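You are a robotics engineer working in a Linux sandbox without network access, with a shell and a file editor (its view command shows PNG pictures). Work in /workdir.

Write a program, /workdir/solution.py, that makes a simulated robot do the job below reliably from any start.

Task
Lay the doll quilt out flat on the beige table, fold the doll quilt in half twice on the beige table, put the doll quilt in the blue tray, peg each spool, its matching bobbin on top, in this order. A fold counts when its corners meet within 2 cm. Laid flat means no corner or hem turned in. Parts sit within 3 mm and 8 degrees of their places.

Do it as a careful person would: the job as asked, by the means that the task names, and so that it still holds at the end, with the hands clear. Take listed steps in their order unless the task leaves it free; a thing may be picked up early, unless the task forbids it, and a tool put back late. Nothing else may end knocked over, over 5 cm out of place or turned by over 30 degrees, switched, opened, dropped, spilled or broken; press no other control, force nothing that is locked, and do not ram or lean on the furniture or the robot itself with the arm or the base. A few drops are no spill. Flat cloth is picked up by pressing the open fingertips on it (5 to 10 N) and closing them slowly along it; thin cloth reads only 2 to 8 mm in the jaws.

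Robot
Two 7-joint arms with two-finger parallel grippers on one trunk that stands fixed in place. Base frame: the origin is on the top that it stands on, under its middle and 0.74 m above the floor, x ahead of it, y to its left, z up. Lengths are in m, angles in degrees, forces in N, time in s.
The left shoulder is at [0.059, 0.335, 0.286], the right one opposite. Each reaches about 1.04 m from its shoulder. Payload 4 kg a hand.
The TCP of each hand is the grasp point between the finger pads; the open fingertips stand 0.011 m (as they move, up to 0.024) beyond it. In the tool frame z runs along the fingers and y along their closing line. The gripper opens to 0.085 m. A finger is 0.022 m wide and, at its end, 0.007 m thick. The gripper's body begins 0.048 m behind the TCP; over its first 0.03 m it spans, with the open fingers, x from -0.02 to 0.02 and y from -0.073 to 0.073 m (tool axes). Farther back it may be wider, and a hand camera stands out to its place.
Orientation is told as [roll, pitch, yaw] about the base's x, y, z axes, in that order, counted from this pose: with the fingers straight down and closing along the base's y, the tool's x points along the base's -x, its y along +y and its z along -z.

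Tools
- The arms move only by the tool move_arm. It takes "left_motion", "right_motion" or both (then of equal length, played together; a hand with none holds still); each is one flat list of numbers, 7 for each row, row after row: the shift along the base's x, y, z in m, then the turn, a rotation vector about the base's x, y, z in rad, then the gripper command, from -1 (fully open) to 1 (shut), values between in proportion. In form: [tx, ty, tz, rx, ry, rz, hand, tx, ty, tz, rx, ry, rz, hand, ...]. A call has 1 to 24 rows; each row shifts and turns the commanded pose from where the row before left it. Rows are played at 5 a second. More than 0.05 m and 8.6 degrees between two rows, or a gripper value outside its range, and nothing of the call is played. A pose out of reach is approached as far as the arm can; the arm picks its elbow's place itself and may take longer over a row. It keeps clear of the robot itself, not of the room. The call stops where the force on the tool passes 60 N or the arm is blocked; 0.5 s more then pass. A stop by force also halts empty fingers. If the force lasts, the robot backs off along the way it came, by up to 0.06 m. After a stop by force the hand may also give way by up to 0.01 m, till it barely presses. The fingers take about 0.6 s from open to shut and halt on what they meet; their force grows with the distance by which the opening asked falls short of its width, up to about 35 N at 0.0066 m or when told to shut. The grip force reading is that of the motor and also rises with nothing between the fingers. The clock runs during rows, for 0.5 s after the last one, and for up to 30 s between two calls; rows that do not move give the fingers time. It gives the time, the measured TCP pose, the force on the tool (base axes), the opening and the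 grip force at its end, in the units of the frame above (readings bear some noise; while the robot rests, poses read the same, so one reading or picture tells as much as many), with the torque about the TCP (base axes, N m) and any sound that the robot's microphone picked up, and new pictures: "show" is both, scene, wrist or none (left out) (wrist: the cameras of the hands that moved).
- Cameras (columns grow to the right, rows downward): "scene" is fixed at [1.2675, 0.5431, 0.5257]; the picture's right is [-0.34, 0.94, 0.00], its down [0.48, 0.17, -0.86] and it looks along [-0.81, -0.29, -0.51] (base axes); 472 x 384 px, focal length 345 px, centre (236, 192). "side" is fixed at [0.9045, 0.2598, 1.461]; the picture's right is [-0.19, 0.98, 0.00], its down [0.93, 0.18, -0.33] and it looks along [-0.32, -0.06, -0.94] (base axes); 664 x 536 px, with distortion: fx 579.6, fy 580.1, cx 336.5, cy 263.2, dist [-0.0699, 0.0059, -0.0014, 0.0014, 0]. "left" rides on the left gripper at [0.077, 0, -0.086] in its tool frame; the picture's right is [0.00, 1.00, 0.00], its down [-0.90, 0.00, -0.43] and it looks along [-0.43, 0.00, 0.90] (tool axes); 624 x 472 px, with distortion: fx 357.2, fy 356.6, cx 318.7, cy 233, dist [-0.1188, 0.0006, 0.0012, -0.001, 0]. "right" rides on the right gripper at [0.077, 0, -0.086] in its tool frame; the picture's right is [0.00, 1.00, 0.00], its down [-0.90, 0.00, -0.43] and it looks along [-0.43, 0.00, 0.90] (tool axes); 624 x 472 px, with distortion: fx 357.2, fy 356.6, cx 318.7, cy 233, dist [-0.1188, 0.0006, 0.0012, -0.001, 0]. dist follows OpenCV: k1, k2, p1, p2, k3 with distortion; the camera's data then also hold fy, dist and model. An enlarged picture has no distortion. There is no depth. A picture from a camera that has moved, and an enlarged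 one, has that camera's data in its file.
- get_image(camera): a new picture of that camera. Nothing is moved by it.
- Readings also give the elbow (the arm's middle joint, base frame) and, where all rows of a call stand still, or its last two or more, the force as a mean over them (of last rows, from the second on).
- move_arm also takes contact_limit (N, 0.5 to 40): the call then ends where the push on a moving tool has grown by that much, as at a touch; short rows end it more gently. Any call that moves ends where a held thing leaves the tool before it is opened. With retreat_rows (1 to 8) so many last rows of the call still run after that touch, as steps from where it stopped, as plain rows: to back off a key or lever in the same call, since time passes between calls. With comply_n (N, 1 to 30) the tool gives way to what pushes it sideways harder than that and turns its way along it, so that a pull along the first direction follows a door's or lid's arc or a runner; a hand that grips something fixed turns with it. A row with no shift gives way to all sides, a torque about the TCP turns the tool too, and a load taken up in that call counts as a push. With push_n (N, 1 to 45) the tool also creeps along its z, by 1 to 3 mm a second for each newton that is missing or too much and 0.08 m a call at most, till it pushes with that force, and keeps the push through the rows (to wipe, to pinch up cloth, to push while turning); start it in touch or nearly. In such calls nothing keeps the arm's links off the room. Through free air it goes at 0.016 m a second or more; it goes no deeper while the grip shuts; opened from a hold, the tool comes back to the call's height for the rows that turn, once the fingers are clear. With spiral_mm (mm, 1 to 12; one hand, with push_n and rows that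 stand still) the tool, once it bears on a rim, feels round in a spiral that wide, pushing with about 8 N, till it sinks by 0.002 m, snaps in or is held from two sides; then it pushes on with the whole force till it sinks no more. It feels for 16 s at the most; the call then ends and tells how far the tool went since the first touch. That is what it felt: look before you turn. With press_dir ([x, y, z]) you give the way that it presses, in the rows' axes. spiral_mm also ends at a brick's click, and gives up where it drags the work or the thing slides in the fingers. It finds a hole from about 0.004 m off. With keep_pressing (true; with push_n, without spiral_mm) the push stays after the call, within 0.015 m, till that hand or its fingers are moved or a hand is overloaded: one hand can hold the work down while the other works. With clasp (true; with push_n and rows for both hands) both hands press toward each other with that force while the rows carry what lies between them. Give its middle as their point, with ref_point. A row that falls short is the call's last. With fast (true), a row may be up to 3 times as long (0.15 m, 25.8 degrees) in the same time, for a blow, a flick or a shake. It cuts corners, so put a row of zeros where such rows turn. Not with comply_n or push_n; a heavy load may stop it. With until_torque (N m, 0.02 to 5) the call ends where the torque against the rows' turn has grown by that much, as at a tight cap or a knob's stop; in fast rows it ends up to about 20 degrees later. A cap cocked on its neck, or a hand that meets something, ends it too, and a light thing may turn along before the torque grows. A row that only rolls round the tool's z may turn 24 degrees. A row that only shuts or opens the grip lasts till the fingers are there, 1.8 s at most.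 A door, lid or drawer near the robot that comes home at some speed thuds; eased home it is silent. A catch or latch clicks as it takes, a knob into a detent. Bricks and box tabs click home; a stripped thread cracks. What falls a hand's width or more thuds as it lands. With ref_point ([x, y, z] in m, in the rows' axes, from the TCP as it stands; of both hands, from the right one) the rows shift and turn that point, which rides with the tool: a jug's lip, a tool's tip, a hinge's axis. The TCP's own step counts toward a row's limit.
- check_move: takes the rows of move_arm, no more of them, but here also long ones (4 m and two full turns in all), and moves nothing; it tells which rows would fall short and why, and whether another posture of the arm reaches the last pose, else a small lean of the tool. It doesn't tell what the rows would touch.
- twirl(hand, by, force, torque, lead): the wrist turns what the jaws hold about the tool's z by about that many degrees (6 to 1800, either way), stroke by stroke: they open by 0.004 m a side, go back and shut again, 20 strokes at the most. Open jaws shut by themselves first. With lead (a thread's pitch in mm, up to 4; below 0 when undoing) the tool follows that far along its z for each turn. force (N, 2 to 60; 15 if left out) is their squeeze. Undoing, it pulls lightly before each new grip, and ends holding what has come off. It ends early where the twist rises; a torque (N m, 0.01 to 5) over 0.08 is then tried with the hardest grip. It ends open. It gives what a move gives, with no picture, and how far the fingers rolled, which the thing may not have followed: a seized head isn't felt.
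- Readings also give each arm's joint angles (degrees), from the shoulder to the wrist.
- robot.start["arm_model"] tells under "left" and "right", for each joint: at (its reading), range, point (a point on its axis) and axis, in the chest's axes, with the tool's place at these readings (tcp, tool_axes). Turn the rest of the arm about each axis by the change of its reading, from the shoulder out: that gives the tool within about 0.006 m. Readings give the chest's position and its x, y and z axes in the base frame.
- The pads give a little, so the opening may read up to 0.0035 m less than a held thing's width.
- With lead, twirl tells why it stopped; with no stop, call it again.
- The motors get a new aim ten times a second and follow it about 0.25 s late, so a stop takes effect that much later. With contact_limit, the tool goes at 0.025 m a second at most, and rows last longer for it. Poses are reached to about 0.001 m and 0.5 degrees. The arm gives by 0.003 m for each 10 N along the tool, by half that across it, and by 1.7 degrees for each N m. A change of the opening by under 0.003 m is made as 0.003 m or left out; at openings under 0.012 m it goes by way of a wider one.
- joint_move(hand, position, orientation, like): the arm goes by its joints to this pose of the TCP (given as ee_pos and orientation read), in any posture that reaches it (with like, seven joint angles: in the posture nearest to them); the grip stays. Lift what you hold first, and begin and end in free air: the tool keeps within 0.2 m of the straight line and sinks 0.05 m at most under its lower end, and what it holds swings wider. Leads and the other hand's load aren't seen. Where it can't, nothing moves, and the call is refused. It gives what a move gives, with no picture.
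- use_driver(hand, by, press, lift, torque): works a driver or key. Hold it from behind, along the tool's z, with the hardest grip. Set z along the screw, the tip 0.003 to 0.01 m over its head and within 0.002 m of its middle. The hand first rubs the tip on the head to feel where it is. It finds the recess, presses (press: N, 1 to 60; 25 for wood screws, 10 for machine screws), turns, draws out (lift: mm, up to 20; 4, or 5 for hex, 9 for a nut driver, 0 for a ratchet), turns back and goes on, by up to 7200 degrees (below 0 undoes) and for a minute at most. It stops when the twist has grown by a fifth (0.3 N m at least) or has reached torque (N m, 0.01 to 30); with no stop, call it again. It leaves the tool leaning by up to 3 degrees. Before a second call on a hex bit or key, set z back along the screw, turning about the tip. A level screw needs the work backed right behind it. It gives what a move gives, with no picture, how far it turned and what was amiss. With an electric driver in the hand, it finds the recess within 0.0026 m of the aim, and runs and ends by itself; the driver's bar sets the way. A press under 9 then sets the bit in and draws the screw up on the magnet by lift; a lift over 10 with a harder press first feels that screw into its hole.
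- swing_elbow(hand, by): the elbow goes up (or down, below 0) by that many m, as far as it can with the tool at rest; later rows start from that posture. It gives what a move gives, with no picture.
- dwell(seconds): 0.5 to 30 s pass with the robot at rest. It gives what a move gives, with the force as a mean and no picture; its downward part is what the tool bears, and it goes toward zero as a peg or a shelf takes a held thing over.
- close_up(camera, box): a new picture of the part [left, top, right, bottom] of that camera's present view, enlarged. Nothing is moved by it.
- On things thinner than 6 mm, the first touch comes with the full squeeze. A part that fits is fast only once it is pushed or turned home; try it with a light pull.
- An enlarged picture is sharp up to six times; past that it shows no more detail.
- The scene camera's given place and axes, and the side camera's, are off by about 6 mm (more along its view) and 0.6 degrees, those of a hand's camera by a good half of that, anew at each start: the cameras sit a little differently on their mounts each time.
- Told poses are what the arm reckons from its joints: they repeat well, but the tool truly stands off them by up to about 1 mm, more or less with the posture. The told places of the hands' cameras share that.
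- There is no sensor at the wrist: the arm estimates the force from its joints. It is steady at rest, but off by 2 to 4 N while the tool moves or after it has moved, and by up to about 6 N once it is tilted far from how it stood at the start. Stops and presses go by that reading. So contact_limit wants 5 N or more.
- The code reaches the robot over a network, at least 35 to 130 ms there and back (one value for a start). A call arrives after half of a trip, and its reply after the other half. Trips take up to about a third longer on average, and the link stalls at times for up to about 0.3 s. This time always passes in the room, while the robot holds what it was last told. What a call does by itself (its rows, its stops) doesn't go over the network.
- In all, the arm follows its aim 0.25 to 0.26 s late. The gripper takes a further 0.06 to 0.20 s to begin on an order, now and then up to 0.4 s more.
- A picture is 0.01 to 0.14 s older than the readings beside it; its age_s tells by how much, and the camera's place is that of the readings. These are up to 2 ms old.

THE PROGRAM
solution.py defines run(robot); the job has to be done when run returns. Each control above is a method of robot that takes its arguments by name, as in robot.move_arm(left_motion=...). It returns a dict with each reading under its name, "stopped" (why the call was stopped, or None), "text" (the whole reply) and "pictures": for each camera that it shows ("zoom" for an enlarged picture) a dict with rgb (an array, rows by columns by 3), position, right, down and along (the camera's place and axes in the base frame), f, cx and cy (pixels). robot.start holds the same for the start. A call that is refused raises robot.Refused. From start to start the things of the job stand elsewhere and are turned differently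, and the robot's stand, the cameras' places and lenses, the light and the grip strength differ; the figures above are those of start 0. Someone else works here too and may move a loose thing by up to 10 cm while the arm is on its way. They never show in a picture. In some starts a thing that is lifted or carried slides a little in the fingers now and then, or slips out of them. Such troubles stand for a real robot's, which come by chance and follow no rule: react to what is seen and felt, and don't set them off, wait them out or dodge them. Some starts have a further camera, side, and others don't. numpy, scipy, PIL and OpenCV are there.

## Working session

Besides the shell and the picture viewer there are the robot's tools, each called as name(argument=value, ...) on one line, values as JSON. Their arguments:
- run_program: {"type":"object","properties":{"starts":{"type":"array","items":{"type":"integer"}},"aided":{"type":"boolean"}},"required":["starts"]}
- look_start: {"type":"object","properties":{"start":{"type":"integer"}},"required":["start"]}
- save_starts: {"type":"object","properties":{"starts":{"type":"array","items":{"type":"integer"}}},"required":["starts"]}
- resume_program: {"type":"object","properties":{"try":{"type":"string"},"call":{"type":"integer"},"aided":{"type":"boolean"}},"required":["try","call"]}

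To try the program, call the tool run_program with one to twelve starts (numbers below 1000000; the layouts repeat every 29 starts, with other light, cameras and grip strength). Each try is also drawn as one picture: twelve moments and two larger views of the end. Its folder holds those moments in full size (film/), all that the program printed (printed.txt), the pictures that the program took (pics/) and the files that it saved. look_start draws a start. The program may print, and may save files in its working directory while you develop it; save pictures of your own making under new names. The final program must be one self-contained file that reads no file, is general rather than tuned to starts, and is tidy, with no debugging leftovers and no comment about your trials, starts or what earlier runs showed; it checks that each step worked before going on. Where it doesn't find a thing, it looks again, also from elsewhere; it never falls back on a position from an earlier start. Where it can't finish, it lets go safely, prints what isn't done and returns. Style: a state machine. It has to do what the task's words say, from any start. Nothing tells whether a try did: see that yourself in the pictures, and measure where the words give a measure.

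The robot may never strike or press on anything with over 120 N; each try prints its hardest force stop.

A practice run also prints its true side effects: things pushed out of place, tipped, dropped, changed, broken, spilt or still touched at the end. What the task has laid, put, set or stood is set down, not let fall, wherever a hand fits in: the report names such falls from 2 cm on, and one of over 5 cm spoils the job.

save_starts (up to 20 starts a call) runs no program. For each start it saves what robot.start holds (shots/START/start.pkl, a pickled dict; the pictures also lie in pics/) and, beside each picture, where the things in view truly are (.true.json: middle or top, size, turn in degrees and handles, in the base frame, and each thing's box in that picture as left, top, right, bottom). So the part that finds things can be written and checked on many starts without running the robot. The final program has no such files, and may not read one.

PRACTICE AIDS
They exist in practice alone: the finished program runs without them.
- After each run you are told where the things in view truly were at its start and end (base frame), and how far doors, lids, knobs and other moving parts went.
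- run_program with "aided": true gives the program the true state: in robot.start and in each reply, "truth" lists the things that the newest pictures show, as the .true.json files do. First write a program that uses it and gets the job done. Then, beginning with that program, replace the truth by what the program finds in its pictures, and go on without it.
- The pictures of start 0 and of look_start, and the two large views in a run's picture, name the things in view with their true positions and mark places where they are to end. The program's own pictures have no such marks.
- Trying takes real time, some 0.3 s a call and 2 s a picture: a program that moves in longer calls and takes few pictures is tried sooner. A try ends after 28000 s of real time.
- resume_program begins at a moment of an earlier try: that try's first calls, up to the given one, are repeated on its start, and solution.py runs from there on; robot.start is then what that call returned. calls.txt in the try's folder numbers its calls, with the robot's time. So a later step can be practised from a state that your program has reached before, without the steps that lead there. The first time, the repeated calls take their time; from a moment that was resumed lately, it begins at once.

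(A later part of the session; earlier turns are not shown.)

run_program(starts=[112,113,114,115,116,117,118,119,120,121,122,123], aided=false)

```text
start 112: the program ran to its end; ended at 635 s after 362 calls; force stops 0; side effects: none; picture: runs/087_start112/film.png
truly, at the start (base frame, m): doll quilt middle [0.52, 0.475, 0.018], its own corners [[0.557, 0.473, 0.001], [0.525, 0.395, 0.001], [0.44, 0.576, 0.001], [0.588, 0.61, 0.002]], 28% lying open; beige table top [0.172, 0.082, 0.0], turned 45.0 degrees; basket top [0.216, -0.124, 0.004], turned 38.0 degrees; peg stand middle [0.674, 0.376, 0.042], turned 38.0 degrees; teal quilting spool middle [0.655, 0.048, 0.022], turned -145.0 degrees; teal bobbin middle [0.704, 0.128, 0.006], turned -94.0 degrees; orange quilting spool middle [0.784, 0.3, 0.03], turned 52.0 degrees; orange bobbin middle [0.801, 0.234, 0.014], turned 52.0 degrees; blue tray middle [0.216, -0.124, 0.02], turned 38.0 degrees
truly, at the end (base frame, m): doll quilt middle [0.215, -0.114, 0.013], its own corners [[0.11, -0.092, 0.008], [0.105, -0.093, 0.008], [0.108, -0.097, 0.005], [0.119, -0.102, 0.005]], 24% lying open; beige table top [0.172, 0.082, 0.0], turned 45.0 degrees; basket top [0.216, -0.124, 0.004], turned 38.0 degrees; peg stand middle [0.675, 0.375, 0.042], turned 37.0 degrees; teal quilting spool middle [0.703, 0.395, 0.043], turned -104.0 degrees; teal bobbin middle [0.702, 0.395, 0.071], turned -67.0 degrees; orange quilting spool middle [0.649, 0.354, 0.043], turned 65.0 degrees; orange bobbin middle [0.648, 0.354, 0.071], turned 70.0 degrees; blue tray middle [0.216, -0.124, 0.02], turned 38.0 degrees
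peg the spools and bobbins: the orange bobbin isn't under the hand

start 113: the program ran to its end; ended at 899 s after 465 calls; force stops 0; side effects: none; picture: runs/087_start113/film.png
truly, at the start (base frame, m): doll quilt middle [0.52, 0.437, 0.021], its own corners [[0.558, 0.448, 0.001], [0.564, 0.367, 0.001], [0.427, 0.409, 0.001], [0.494, 0.603, 0.003]], 27% lying open; beige table top [0.172, 0.082, 0.0], turned 45.0 degrees; basket top [0.204, -0.148, 0.004], turned 48.0 degrees; peg stand middle [0.68, 0.312, 0.042], turned 47.0 degrees; teal quilting spool middle [0.772, 0.412, 0.022], turned 165.0 degrees; teal bobbin middle [0.826, 0.382, 0.006], turned -26.0 degrees; orange quilting spool middle [0.779, 0.289, 0.03], turned 45.0 degrees; orange bobbin middle [0.787, 0.221, 0.014], turned 45.0 degrees
truly, at the end (base frame, m): doll quilt middle [0.206, -0.143, 0.008], its own corners [[0.093, -0.146, 0.006], [0.098, -0.144, 0.017], [0.097, -0.141, 0.017], [0.102, -0.149, 0.005]], 26% lying open; beige table top [0.172, 0.082, 0.0], turned 45.0 degrees; basket top [0.204, -0.148, 0.004], turned 48.0 degrees; peg stand middle [0.679, 0.311, 0.042], turned 46.0 degrees; teal quilting spool middle [0.703, 0.336, 0.043], turned 169.0 degrees; teal bobbin middle [0.703, 0.336, 0.071], turned -70.0 degrees; orange quilting spool middle [0.655, 0.287, 0.043], turned 44.0 degrees; orange bobbin middle [0.655, 0.287, 0.071], turned 47.0 degrees; blue tray middle [0.204, -0.148, 0.02], turned 48.0 degrees
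lay the quilt out flat: the left hand falls short
lay the quilt out flat: the left hand falls short

start 114: the program ran to its end; ended at 395 s after 245 calls; force stops 0; side effects: none; picture: runs/087_start114/film.png
truly, at the start (base frame, m): doll quilt middle [0.519, 0.466, 0.019], its own corners [[0.564, 0.468, 0.003], [0.551, 0.389, 0.001], [0.434, 0.515, 0.001], [0.505, 0.625, 0.002]], 27% lying open; beige table top [0.172, 0.082, 0.0], turned 45.0 degrees; basket top [0.264, -0.144, 0.004], turned 34.0 degrees; peg stand middle [0.706, 0.334, 0.042], turned 46.0 degrees; teal quilting spool middle [0.584, 0.25, 0.022], turned 21.0 degrees; teal bobbin middle [0.544, 0.218, 0.006], turned -96.0 degrees; orange quilting spool middle [0.779, 0.278, 0.03], turned 44.0 degrees; orange bobbin middle [0.787, 0.21, 0.014], turned 44.0 degrees; blue tray middle [0.264, -0.144, 0.02], turned 34.0 degrees
truly, at the end (base frame, m): doll quilt middle [0.267, -0.139, 0.011], its own corners [[0.157, -0.123, 0.007], [0.169, -0.12, 0.008], [0.163, -0.127, 0.005], [0.164, -0.131, 0.007]], 24% lying open; beige table top [0.172, 0.082, 0.0], turned 45.0 degrees; basket top [0.264, -0.144, 0.004], turned 34.0 degrees; peg stand middle [0.704, 0.332, 0.042], turned 45.0 degrees; teal quilting spool middle [0.728, 0.355, 0.043], turned 33.0 degrees; teal bobbin middle [0.727, 0.355, 0.071], turned -102.0 degrees; orange quilting spool middle [0.679, 0.308, 0.043], turned 44.0 degrees; orange bobbin middle [0.679, 0.307, 0.071], turned 53.0 degrees; blue tray middle [0.264, -0.144, 0.02], turned 34.0 degrees
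peg the spools and bobbins: the orange spool isn't under the hand

start 115: the program ran to its end; ended at 350 s after 204 calls; force stops 0; side effects: none; picture: runs/087_start115/film.png
truly, at the start (base frame, m): doll quilt middle [0.511, 0.441, 0.023], its own corners [[0.583, 0.404, 0.001], [0.521, 0.35, 0.001], [0.425, 0.486, 0.001], [0.59, 0.583, 0.002]], 27% lying open; beige table top [0.172, 0.082, 0.0], turned 45.0 degrees; basket top [0.22, -0.186, 0.004], turned 41.0 degrees; peg stand middle [0.683, 0.377, 0.042], turned 53.0 degrees; teal quilting spool middle [0.787, 0.437, 0.022], turned -31.0 degrees; teal bobbin middle [0.708, 0.261, 0.014], turned -100.0 degrees; orange quilting spool middle [0.779, 0.289, 0.03], turned 45.0 degrees; orange bobbin middle [0.787, 0.221, 0.014], turned 45.0 degrees; blue tray middle [0.22, -0.186, 0.02], turned 41.0 degrees
truly, at the end (base frame, m): doll quilt middle [0.225, -0.185, 0.006], its own corners [[0.112, -0.177, 0.006], [0.122, -0.177, 0.01], [0.113, -0.172, 0.005], [0.11, -0.176, 0.005]], 27% lying open; beige table top [0.172, 0.082, 0.0], turned 45.0 degrees; basket top [0.22, -0.186, 0.004], turned 41.0 degrees; peg stand middle [0.681, 0.375, 0.042], turned 52.0 degrees; teal quilting spool middle [0.701, 0.402, 0.043], turned -19.0 degrees; teal bobbin middle [0.702, 0.401, 0.071], turned -88.0 degrees; orange quilting spool middle [0.659, 0.349, 0.043], turned 56.0 degrees; orange bobbin middle [0.659, 0.349, 0.071], turned 38.0 degrees; blue tray middle [0.22, -0.186, 0.02], turned 41.0 degrees

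start 116: the program ran to its end; ended at 587 s after 343 calls; force stops 0; side effects: none; picture: runs/087_start116/film.png
truly, at the start (base frame, m): doll quilt middle [0.53, 0.477, 0.019], its own corners [[0.569, 0.499, 0.003], [0.582, 0.421, 0.001], [0.423, 0.541, 0.001], [0.497, 0.623, 0.001]], 26% lying open; beige table top [0.172, 0.082, 0.0], turned 45.0 degrees; basket top [0.26, -0.167, 0.004], turned 35.0 degrees; peg stand middle [0.693, 0.369, 0.042], turned 70.0 degrees; teal quilting spool middle [0.627, 0.167, 0.022], turned -77.0 degrees; teal bobbin middle [0.885, 0.338, 0.006], turned -5.0 degrees; orange quilting spool middle [0.774, 0.284, 0.03], turned 47.0 degrees; orange bobbin middle [0.785, 0.217, 0.014], turned 47.0 degrees; blue tray middle [0.26, -0.167, 0.02], turned 35.0 degrees
truly, at the end (base frame, m): doll quilt middle [0.264, -0.166, 0.006], its own corners [[0.156, -0.138, 0.008], [0.159, -0.149, 0.005], [0.154, -0.146, 0.007], [0.149, -0.144, 0.008]], 27% lying open; beige table top [0.172, 0.082, 0.0], turned 45.0 degrees; basket top [0.26, -0.167, 0.004], turned 35.0 degrees; peg stand middle [0.691, 0.368, 0.042], turned 71.0 degrees; teal quilting spool middle [0.703, 0.4, 0.043], turned -53.0 degrees; teal bobbin middle [0.703, 0.4, 0.071], turned -8.0 degrees; orange quilting spool middle [0.68, 0.336, 0.043], turned 73.0 degrees; orange bobbin middle [0.681, 0.336, 0.071], turned 57.0 degrees; blue tray middle [0.26, -0.167, 0.02], turned 35.0 degrees
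peg the spools and bobbins: the teal bobbin isn't in the hand

start 117: the program ran to its end; ended at 362 s after 213 calls; force stops 0; side effects: none; picture: runs/087_start117/film.png
truly, at the start (base frame, m): doll quilt middle [0.49, 0.496, 0.022], its own corners [[0.538, 0.517, 0.001], [0.542, 0.433, 0.001], [0.38, 0.54, 0.001], [0.505, 0.637, 0.002]], 27% lying open; beige table top [0.172, 0.082, 0.0], turned 45.0 degrees; basket top [0.22, -0.191, 0.004], turned 35.0 degrees; peg stand middle [0.665, 0.346, 0.042], turned 39.0 degrees; teal quilting spool middle [0.917, 0.311, 0.022], turned 156.0 degrees; teal bobbin middle [0.698, 0.194, 0.014], turned 106.0 degrees; orange quilting spool middle [0.767, 0.275, 0.03], turned 52.0 degrees; orange bobbin middle [0.783, 0.209, 0.014], turned 52.0 degrees; blue tray middle [0.22, -0.191, 0.02], turned 35.0 degrees
truly, at the end (base frame, m): doll quilt middle [0.227, -0.188, 0.006], its own corners [[0.115, -0.165, 0.007], [0.126, -0.168, 0.01], [0.116, -0.164, 0.005], [0.115, -0.168, 0.007]], 27% lying open; beige table top [0.172, 0.082, 0.0], turned 45.0 degrees; basket top [0.22, -0.191, 0.004], turned 35.0 degrees; peg stand middle [0.662, 0.345, 0.042], turned 39.0 degrees; teal quilting spool middle [0.689, 0.366, 0.043], turned -169.0 degrees; teal bobbin middle [0.689, 0.366, 0.071], turned 113.0 degrees; orange quilting spool middle [0.636, 0.323, 0.043], turned 57.0 degrees; orange bobbin middle [0.636, 0.323, 0.071], turned 61.0 degrees; blue tray middle [0.22, -0.191, 0.02], turned 35.0 degrees
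peg the spools and bobbins: the teal bobbin isn't under the hand

start 118: the program ran to its end; ended at 1343 s after 698 calls; force stops 0; side effects: none; picture: runs/087_start118/film.png
truly, at the start (base frame, m): doll quilt middle [0.535, 0.447, 0.016], its own corners [[0.569, 0.455, 0.006], [0.591, 0.393, 0.001], [0.407, 0.473, 0.008], [0.51, 0.605, 0.002]], 31% lying open; beige table top [0.172, 0.082, 0.0], turned 45.0 degrees; basket top [0.236, -0.164, 0.004], turned 22.0 degrees; peg stand middle [0.696, 0.374, 0.042], turned 57.0 degrees; teal quilting spool middle [0.895, 0.327, 0.022], turned -23.0 degrees; teal bobbin middle [0.633, 0.239, 0.006], turned -6.0 degrees; orange quilting spool middle [0.782, 0.276, 0.03], turned 39.0 degrees; orange bobbin middle [0.784, 0.207, 0.014], turned 39.0 degrees; blue tray middle [0.236, -0.164, 0.02], turned 22.0 degrees
truly, at the end (base frame, m): doll quilt middle [0.239, -0.168, 0.006], its own corners [[0.134, -0.122, 0.012], [0.14, -0.125, 0.012], [0.137, -0.123, 0.006], [0.134, -0.126, 0.011]], 27% lying open; beige table top [0.172, 0.082, 0.0], turned 45.0 degrees; basket top [0.236, -0.164, 0.004], turned 22.0 degrees; peg stand middle [0.695, 0.374, 0.042], turned 57.0 degrees; teal quilting spool middle [0.714, 0.402, 0.043], turned 3.0 degrees; teal bobbin middle [0.713, 0.402, 0.071], turned 7.0 degrees; orange quilting spool middle [0.677, 0.345, 0.043], turned 55.0 degrees; orange bobbin middle [0.677, 0.345, 0.071], turned 50.0 degrees; blue tray middle [0.236, -0.164, 0.02], turned 22.0 degrees
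peg the spools and bobbins: the teal spool isn't under the hand
peg the spools and bobbins: the teal spool isn't where it was

start 119: the program ran to its end; ended at 374 s after 218 calls; force stops 0; side effects: none; picture: runs/087_start119/film.png
truly, at the start (base frame, m): doll quilt middle [0.556, 0.447, 0.018], its own corners [[0.602, 0.45, 0.001], [0.617, 0.371, 0.001], [0.421, 0.398, 0.001], [0.503, 0.602, 0.001]], 33% lying open; beige table top [0.172, 0.082, 0.0], turned 45.0 degrees; basket top [0.268, -0.142, 0.004], turned 47.0 degrees; peg stand middle [0.683, 0.322, 0.042], turned 47.0 degrees; teal quilting spool middle [0.73, 0.183, 0.03], turned 53.0 degrees; teal bobbin middle [0.792, 0.423, 0.006], turned -108.0 degrees; orange quilting spool middle [0.779, 0.28, 0.03], turned 44.0 degrees; orange bobbin middle [0.786, 0.212, 0.014], turned 44.0 degrees; blue tray middle [0.268, -0.142, 0.02], turned 47.0 degrees
truly, at the end (base frame, m): doll quilt middle [0.277, -0.143, 0.006], its own corners [[0.161, -0.149, 0.006], [0.174, -0.147, 0.011], [0.165, -0.144, 0.005], [0.165, -0.153, 0.005]], 27% lying open; beige table top [0.172, 0.082, 0.0], turned 45.0 degrees; basket top [0.268, -0.142, 0.004], turned 47.0 degrees; peg stand middle [0.684, 0.323, 0.042], turned 46.0 degrees; teal quilting spool middle [0.708, 0.347, 0.043], turned 68.0 degrees; teal bobbin middle [0.708, 0.348, 0.071], turned -107.0 degrees; orange quilting spool middle [0.66, 0.299, 0.043], turned 44.0 degrees; orange bobbin middle [0.66, 0.299, 0.071], turned 50.0 degrees; blue tray middle [0.268, -0.142, 0.02], turned 47.0 degrees
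peg the spools and bobbins: the teal bobbin isn't in the hand

start 120: the program ran to its end; ended at 391 s after 226 calls; force stops 0; side effects: none; picture: runs/087_start120/film.png
truly, at the start (base frame, m): doll quilt middle [0.54, 0.442, 0.02], its own corners [[0.581, 0.455, 0.001], [0.582, 0.329, 0.001], [0.417, 0.462, 0.004], [0.532, 0.6, 0.001]], 31% lying open; beige table top [0.172, 0.082, 0.0], turned 45.0 degrees; basket top [0.224, -0.158, 0.004], turned 43.0 degrees; peg stand middle [0.658, 0.334, 0.042], turned 38.0 degrees; teal quilting spool middle [0.842, 0.289, 0.03], turned -169.0 degrees; teal bobbin middle [0.632, 0.051, 0.006], turned 83.0 degrees; orange quilting spool middle [0.773, 0.288, 0.03], turned 44.0 degrees; orange bobbin middle [0.781, 0.22, 0.014], turned 44.0 degrees; blue tray middle [0.224, -0.158, 0.02], turned 43.0 degrees
truly, at the end (base frame, m): doll quilt middle [0.227, -0.153, 0.013], its own corners [[0.117, -0.137, 0.008], [0.14, -0.133, 0.017], [0.126, -0.149, 0.006], [0.12, -0.142, 0.007]], 24% lying open; beige table top [0.172, 0.082, 0.0], turned 45.0 degrees; basket top [0.224, -0.158, 0.004], turned 43.0 degrees; peg stand middle [0.657, 0.335, 0.042], turned 39.0 degrees; teal quilting spool middle [0.684, 0.356, 0.043], turned -154.0 degrees; teal bobbin middle [0.684, 0.355, 0.071], turned 111.0 degrees; orange quilting spool middle [0.631, 0.313, 0.043], turned 9.0 degrees; orange bobbin middle [0.631, 0.314, 0.071], turned 24.0 degrees; blue tray middle [0.224, -0.158, 0.02], turned 43.0 degrees
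peg the spools and bobbins: the orange spool isn't under the hand

start 121: the program ran to its end; ended at 2529 s after 1280 calls; force stops 0; side effects: none; picture: runs/087_start121/film.png
truly, at the start (base frame, m): doll quilt middle [0.518, 0.475, 0.017], its own corners [[0.559, 0.481, 0.001], [0.547, 0.397, 0.001], [0.402, 0.548, 0.001], [0.576, 0.619, 0.002]], 29% lying open; beige table top [0.172, 0.082, 0.0], turned 45.0 degrees; basket top [0.269, -0.157, 0.004], turned 45.0 degrees; peg stand middle [0.685, 0.319, 0.042], turned 40.0 degrees; teal quilting spool middle [0.717, 0.188, 0.03], turned 56.0 degrees; teal bobbin middle [0.655, 0.472, 0.006], turned 141.0 degrees; orange quilting spool middle [0.776, 0.282, 0.03], turned 45.0 degrees; orange bobbin middle [0.784, 0.214, 0.014], turned 45.0 degrees; blue tray middle [0.269, -0.157, 0.02], turned 45.0 degrees
truly, at the end (base frame, m): doll quilt middle [0.405, 0.197, 0.003], its own corners [[0.205, 0.175, 0.001], [0.429, 0.388, 0.013], [0.63, 0.188, 0.001], [0.387, -0.013, 0.02]], 79% lying open; beige table top [0.172, 0.082, 0.0], turned 45.0 degrees; basket top [0.269, -0.157, 0.004], turned 45.0 degrees; peg stand middle [0.685, 0.319, 0.042], turned 40.0 degrees; teal quilting spool middle [0.717, 0.188, 0.03], turned 56.0 degrees; teal bobbin middle [0.655, 0.472, 0.006], turned 141.0 degrees; orange quilting spool middle [0.776, 0.282, 0.03], turned 45.0 degrees; orange bobbin middle [0.784, 0.214, 0.014], turned 45.0 degrees; blue tray middle [0.269, -0.157, 0.02], turned 45.0 degrees
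lay the quilt out flat: the left hand has no cloth
lay the quilt out flat: the right hand has no cloth
Not done: lay the quilt out flat; fold the quilt in half; fold the quilt in half again; put the quilt in the tray; see that the quilt lies folded in the tray; peg the spools and bobbins; see that the spools and bobbins sit on their pegs

start 122: the program ran to its end; ended at 544 s after 323 calls; force stops 0; side effects: none; picture: runs/087_start122/film.png
truly, at the start (base frame, m): doll quilt middle [0.589, 0.515, 0.021], its own corners [[0.622, 0.528, 0.001], [0.616, 0.432, 0.001], [0.449, 0.504, 0.001], [0.593, 0.672, 0.001]], 30% lying open; beige table top [0.172, 0.082, 0.0], turned 45.0 degrees; basket top [0.228, -0.183, 0.004], turned 59.0 degrees; peg stand middle [0.653, 0.353, 0.042], turned 42.0 degrees; teal quilting spool middle [0.755, 0.406, 0.022], turned -101.0 degrees; teal bobbin middle [0.497, 0.252, 0.006], turned 105.0 degrees; orange quilting spool middle [0.779, 0.289, 0.03], turned 45.0 degrees; orange bobbin middle [0.787, 0.221, 0.014], turned 45.0 degrees; blue tray middle [0.228, -0.183, 0.02], turned 59.0 degrees
truly, at the end (base frame, m): doll quilt middle [0.231, -0.174, 0.008], its own corners [[0.12, -0.19, 0.009], [0.122, -0.195, 0.008], [0.12, -0.188, 0.005], [0.123, -0.188, 0.01]], 26% lying open; beige table top [0.172, 0.082, 0.0], turned 45.0 degrees; basket top [0.228, -0.183, 0.004], turned 59.0 degrees; peg stand middle [0.652, 0.353, 0.042], turned 41.0 degrees; teal quilting spool middle [0.678, 0.375, 0.043], turned -103.0 degrees; teal bobbin middle [0.678, 0.376, 0.071], turned 118.0 degrees; orange quilting spool middle [0.626, 0.331, 0.043], turned 44.0 degrees; orange bobbin middle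 [0.626, 0.331, 0.071], turned 53.0 degrees; blue tray middle [0.228, -0.183, 0.02], turned 59.0 degrees
peg the spools and bobbins: the orange spool isn't under the hand

start 123: the program ran to its end; ended at 1327 s after 1109 calls; force stops 0; side effects: none; picture: runs/087_start123/film.png
truly, at the start (base frame, m): doll quilt middle [0.512, 0.44, 0.022], its own corners [[0.539, 0.43, 0.005], [0.549, 0.35, 0.001], [0.412, 0.477, 0.001], [0.537, 0.59, 0.001]], 28% lying open; beige table top [0.172, 0.082, 0.0], turned 45.0 degrees; basket top [0.238, -0.106, 0.004], turned 60.0 degrees; peg stand middle [0.673, 0.329, 0.042], turned 56.0 degrees; teal quilting spool middle [0.821, 0.175, 0.022], turned -26.0 degrees; teal bobbin middle [0.678, 0.473, 0.006], turned -171.0 degrees; orange quilting spool middle [0.779, 0.289, 0.03], turned 45.0 degrees; orange bobbin middle [0.787, 0.221, 0.014], turned 45.0 degrees; blue tray middle [0.238, -0.106, 0.02], turned 60.0 degrees
truly, at the end (base frame, m): doll quilt middle [0.246, -0.106, 0.009], its own corners [[0.137, -0.142, 0.006], [0.145, -0.139, 0.011], [0.145, -0.14, 0.005], [0.145, -0.145, 0.005]], 26% lying open; beige table top [0.172, 0.082, 0.0], turned 45.0 degrees; basket top [0.238, -0.106, 0.004], turned 60.0 degrees; peg stand middle [0.721, 0.404, 0.042], turned 53.0 degrees; teal quilting spool middle [0.821, 0.175, 0.022], turned -26.0 degrees; teal bobbin middle [0.678, 0.473, 0.006], turned -171.0 degrees; orange quilting spool middle [0.509, 0.251, 0.022], turned 27.0 degrees; orange bobbin middle [0.787, 0.221, 0.014], turned 45.0 degrees; blue tray middle [0.238, -0.106, 0.02], turned 60.0 degrees
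Not done: peg the spools and bobbins; see that the spools and bobbins sit on their pegs
```

```bash
cd /workdir && ls runs/087_start123 runs/087_start123/pics | head -30 && ls runs/087_start123/pics | wc -l && ls runs/087_start121/pics | wc -l && head -c 1500 runs/087_start123/calls.txt && sed -n '200,300p' runs/087_start123/calls.txt | cut -c1-150
```

```text
runs/087_start123:
calls.txt
film
film.png
pics
printed.txt
solution.py

runs/087_start123/pics:
000_left.json
000_left.png
000_right.json
000_right.png
000_scene.json
000_scene.png
000_side.json
000_side.png
004_left.json
004_left.png
006_left.json
006_left.png
009_left.json
009_left.png
012_left.json
012_left.png
014_left.json
014_left.png
022_left.json
022_left.png
026_right.json
804
524
1 3.1 s joint_move
2 7.2 s move_arm
3 7.3 s get_image
4 10.9 s move_arm
5 11.0 s get_image
6 16.6 s move_arm
7 16.6 s get_image
8 22.1 s move_arm
9 22.1 s get_image
10 25.2 s move_arm
11 25.2 s get_image
12 26.2 s move_arm
13 27.6 s move_arm
14 30.6 s move_arm
15 31.7 s move_arm
16 33.8 s move_arm
17 33.8 s get_image
18 36.9 s move_arm
19 41.5 s move_arm
20 41.6 s get_image
21 45.4 s move_arm
22 45.5 s get_image
23 45.5 s get_image
24 46.5 s move_arm
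25 48.1 s move_arm
26 50.4 s move_arm
27 52.3 s move_arm
28 56.5 s move_arm
29 58.0 s move_arm
30 61.7 s move_arm
31 63.8 s move_arm
32 65.0 s move_arm
33 66.4 s move_arm
34 67.5 s move_arm
35 70.0 s move_arm
36 71.4 s move_arm
37 73.8 s move_arm
38 73.9 s get_image
39 78.8 s move_arm
40 78.9 s get_image
41 79.0 s get_image
42 79.9 s move_arm
43 81.3 s move_arm
44 83.3 s move_arm
45 84.4 s move_arm
46 86.9 s move_arm
47 90.4 s move_arm
48 92.6 s move_arm
49 92.6 s get_image
50 95.5 s move_arm
51 95.6 s get_image
52 100.8 s move_arm
53 100.8 s get_image
54 100.9 s get_image
55 102.0 s move_arm
56 103.4 s move_arm
57 105.3 s move_arm
58 106.5 s move_arm
59 108.2 s move_arm
60 110.3 s move_arm
61 112.2 s move_arm
62 112.2 s get_image
63 116.5 s move_arm
64 116.6 s get_image
65 116.7 s get_image
66 117.6 s move_arm
67 119.1 s move_arm
68 119.8 s move_arm
69 121.6 s move_arm
70 123.3 s move_arm
71 126.8 s move_arm
72 126.9 s get_image
73 126.9 s get_image
74 130.5 s move_arm
75 130.5 s get_image
76 130.6 s get_image
77 131.7 s move_ar200 337.8 s move_arm
201 339.9 s move_arm
202 341.8 s move_arm
203 342.8 s move_arm
204 343.5 s move_arm
205 343.5 s get_image
206 345.1 s move_arm
207 345.2 s get_image
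208 350.3 s move_arm
209 353.7 s move_arm
210 355.8 s move_arm
211 361.0 s move_arm
212 362.1 s move_arm
213 364.1 s move_arm
214 366.8 s move_arm
215 366.8 s get_image
216 368.4 s move_arm
217 368.5 s get_image
218 373.1 s move_arm
219 373.2 s get_image
220 374.2 s move_arm
221 376.2 s move_arm
222 380.0 s move_arm
223 380.9 s move_arm
224 381.6 s move_arm
225 381.7 s get_image
226 382.6 s move_arm
227 382.7 s get_image
228 387.2 s move_arm
229 390.6 s move_arm
230 392.7 s move_arm
231 395.5 s move_arm
232 399.3 s move_arm
233 402.9 s move_arm
234 404.0 s move_arm
235 405.7 s move_arm
236 409.5 s move_arm
237 414.2 s move_arm
238 414.3 s get_image
239 420.1 s move_arm
240 420.1 s get_image
241 421.3 s move_arm
242 421.3 s get_image
243 423.5 s move_arm
244 423.5 s get_image
245 425.0 s move_arm
246 427.4 s move_arm
247 428.9 s move_arm
248 431.3 s move_arm
249 431.4 s get_image
250 432.9 s move_arm
251 432.9 s get_image
252 434.7 s move_arm
253 434.7 s get_image
254 436.3 s move_arm
255 436.3 s get_image
256 438.1 s move_arm
257 438.1 s get_image
258 439.7 s move_arm
259 439.7 s get_image
260 441.5 s move_arm
261 441.5 s get_image
262 443.1 s move_arm
263 443.1 s get_image
264 445.5 s move_arm
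265 447.3 s move_arm
266 448.8 s move_arm
267 450.2 s move_arm
268 451.3 s move_arm
269 451.4 s get_image
270 452.4 s move_arm
271 452.5 s get_image
272 454.5 s move_arm
273 454.6 s get_image
274 455.4 s move_arm
275 457.7 s move_arm
276 459.2 s move_arm
277 461.6 s move_arm
278 461.6 s get_image
279 463.2 s move_arm
280 463.2 s get_image
281 464.9 s move_arm
282 464.9 s get_image
283 466.5 s move_arm
284 466.5 s get_image
285 468.1 s move_arm
286 468.2 s get_image
287 469.8 s move_arm
288 469.8 s get_image
289 471.4 s move_arm
290 471.5 s get_image
291 473.1 s move_arm
292 473.1 s get_image
293 475.3 s move_arm
294 477.1 s move_arm
295 478.7 s move_arm
296 480.1 s move_arm
297 481.5 s move_arm
298 481.6 s get_image
299 482.7 s move_arm
300 482.8 s get_image
```

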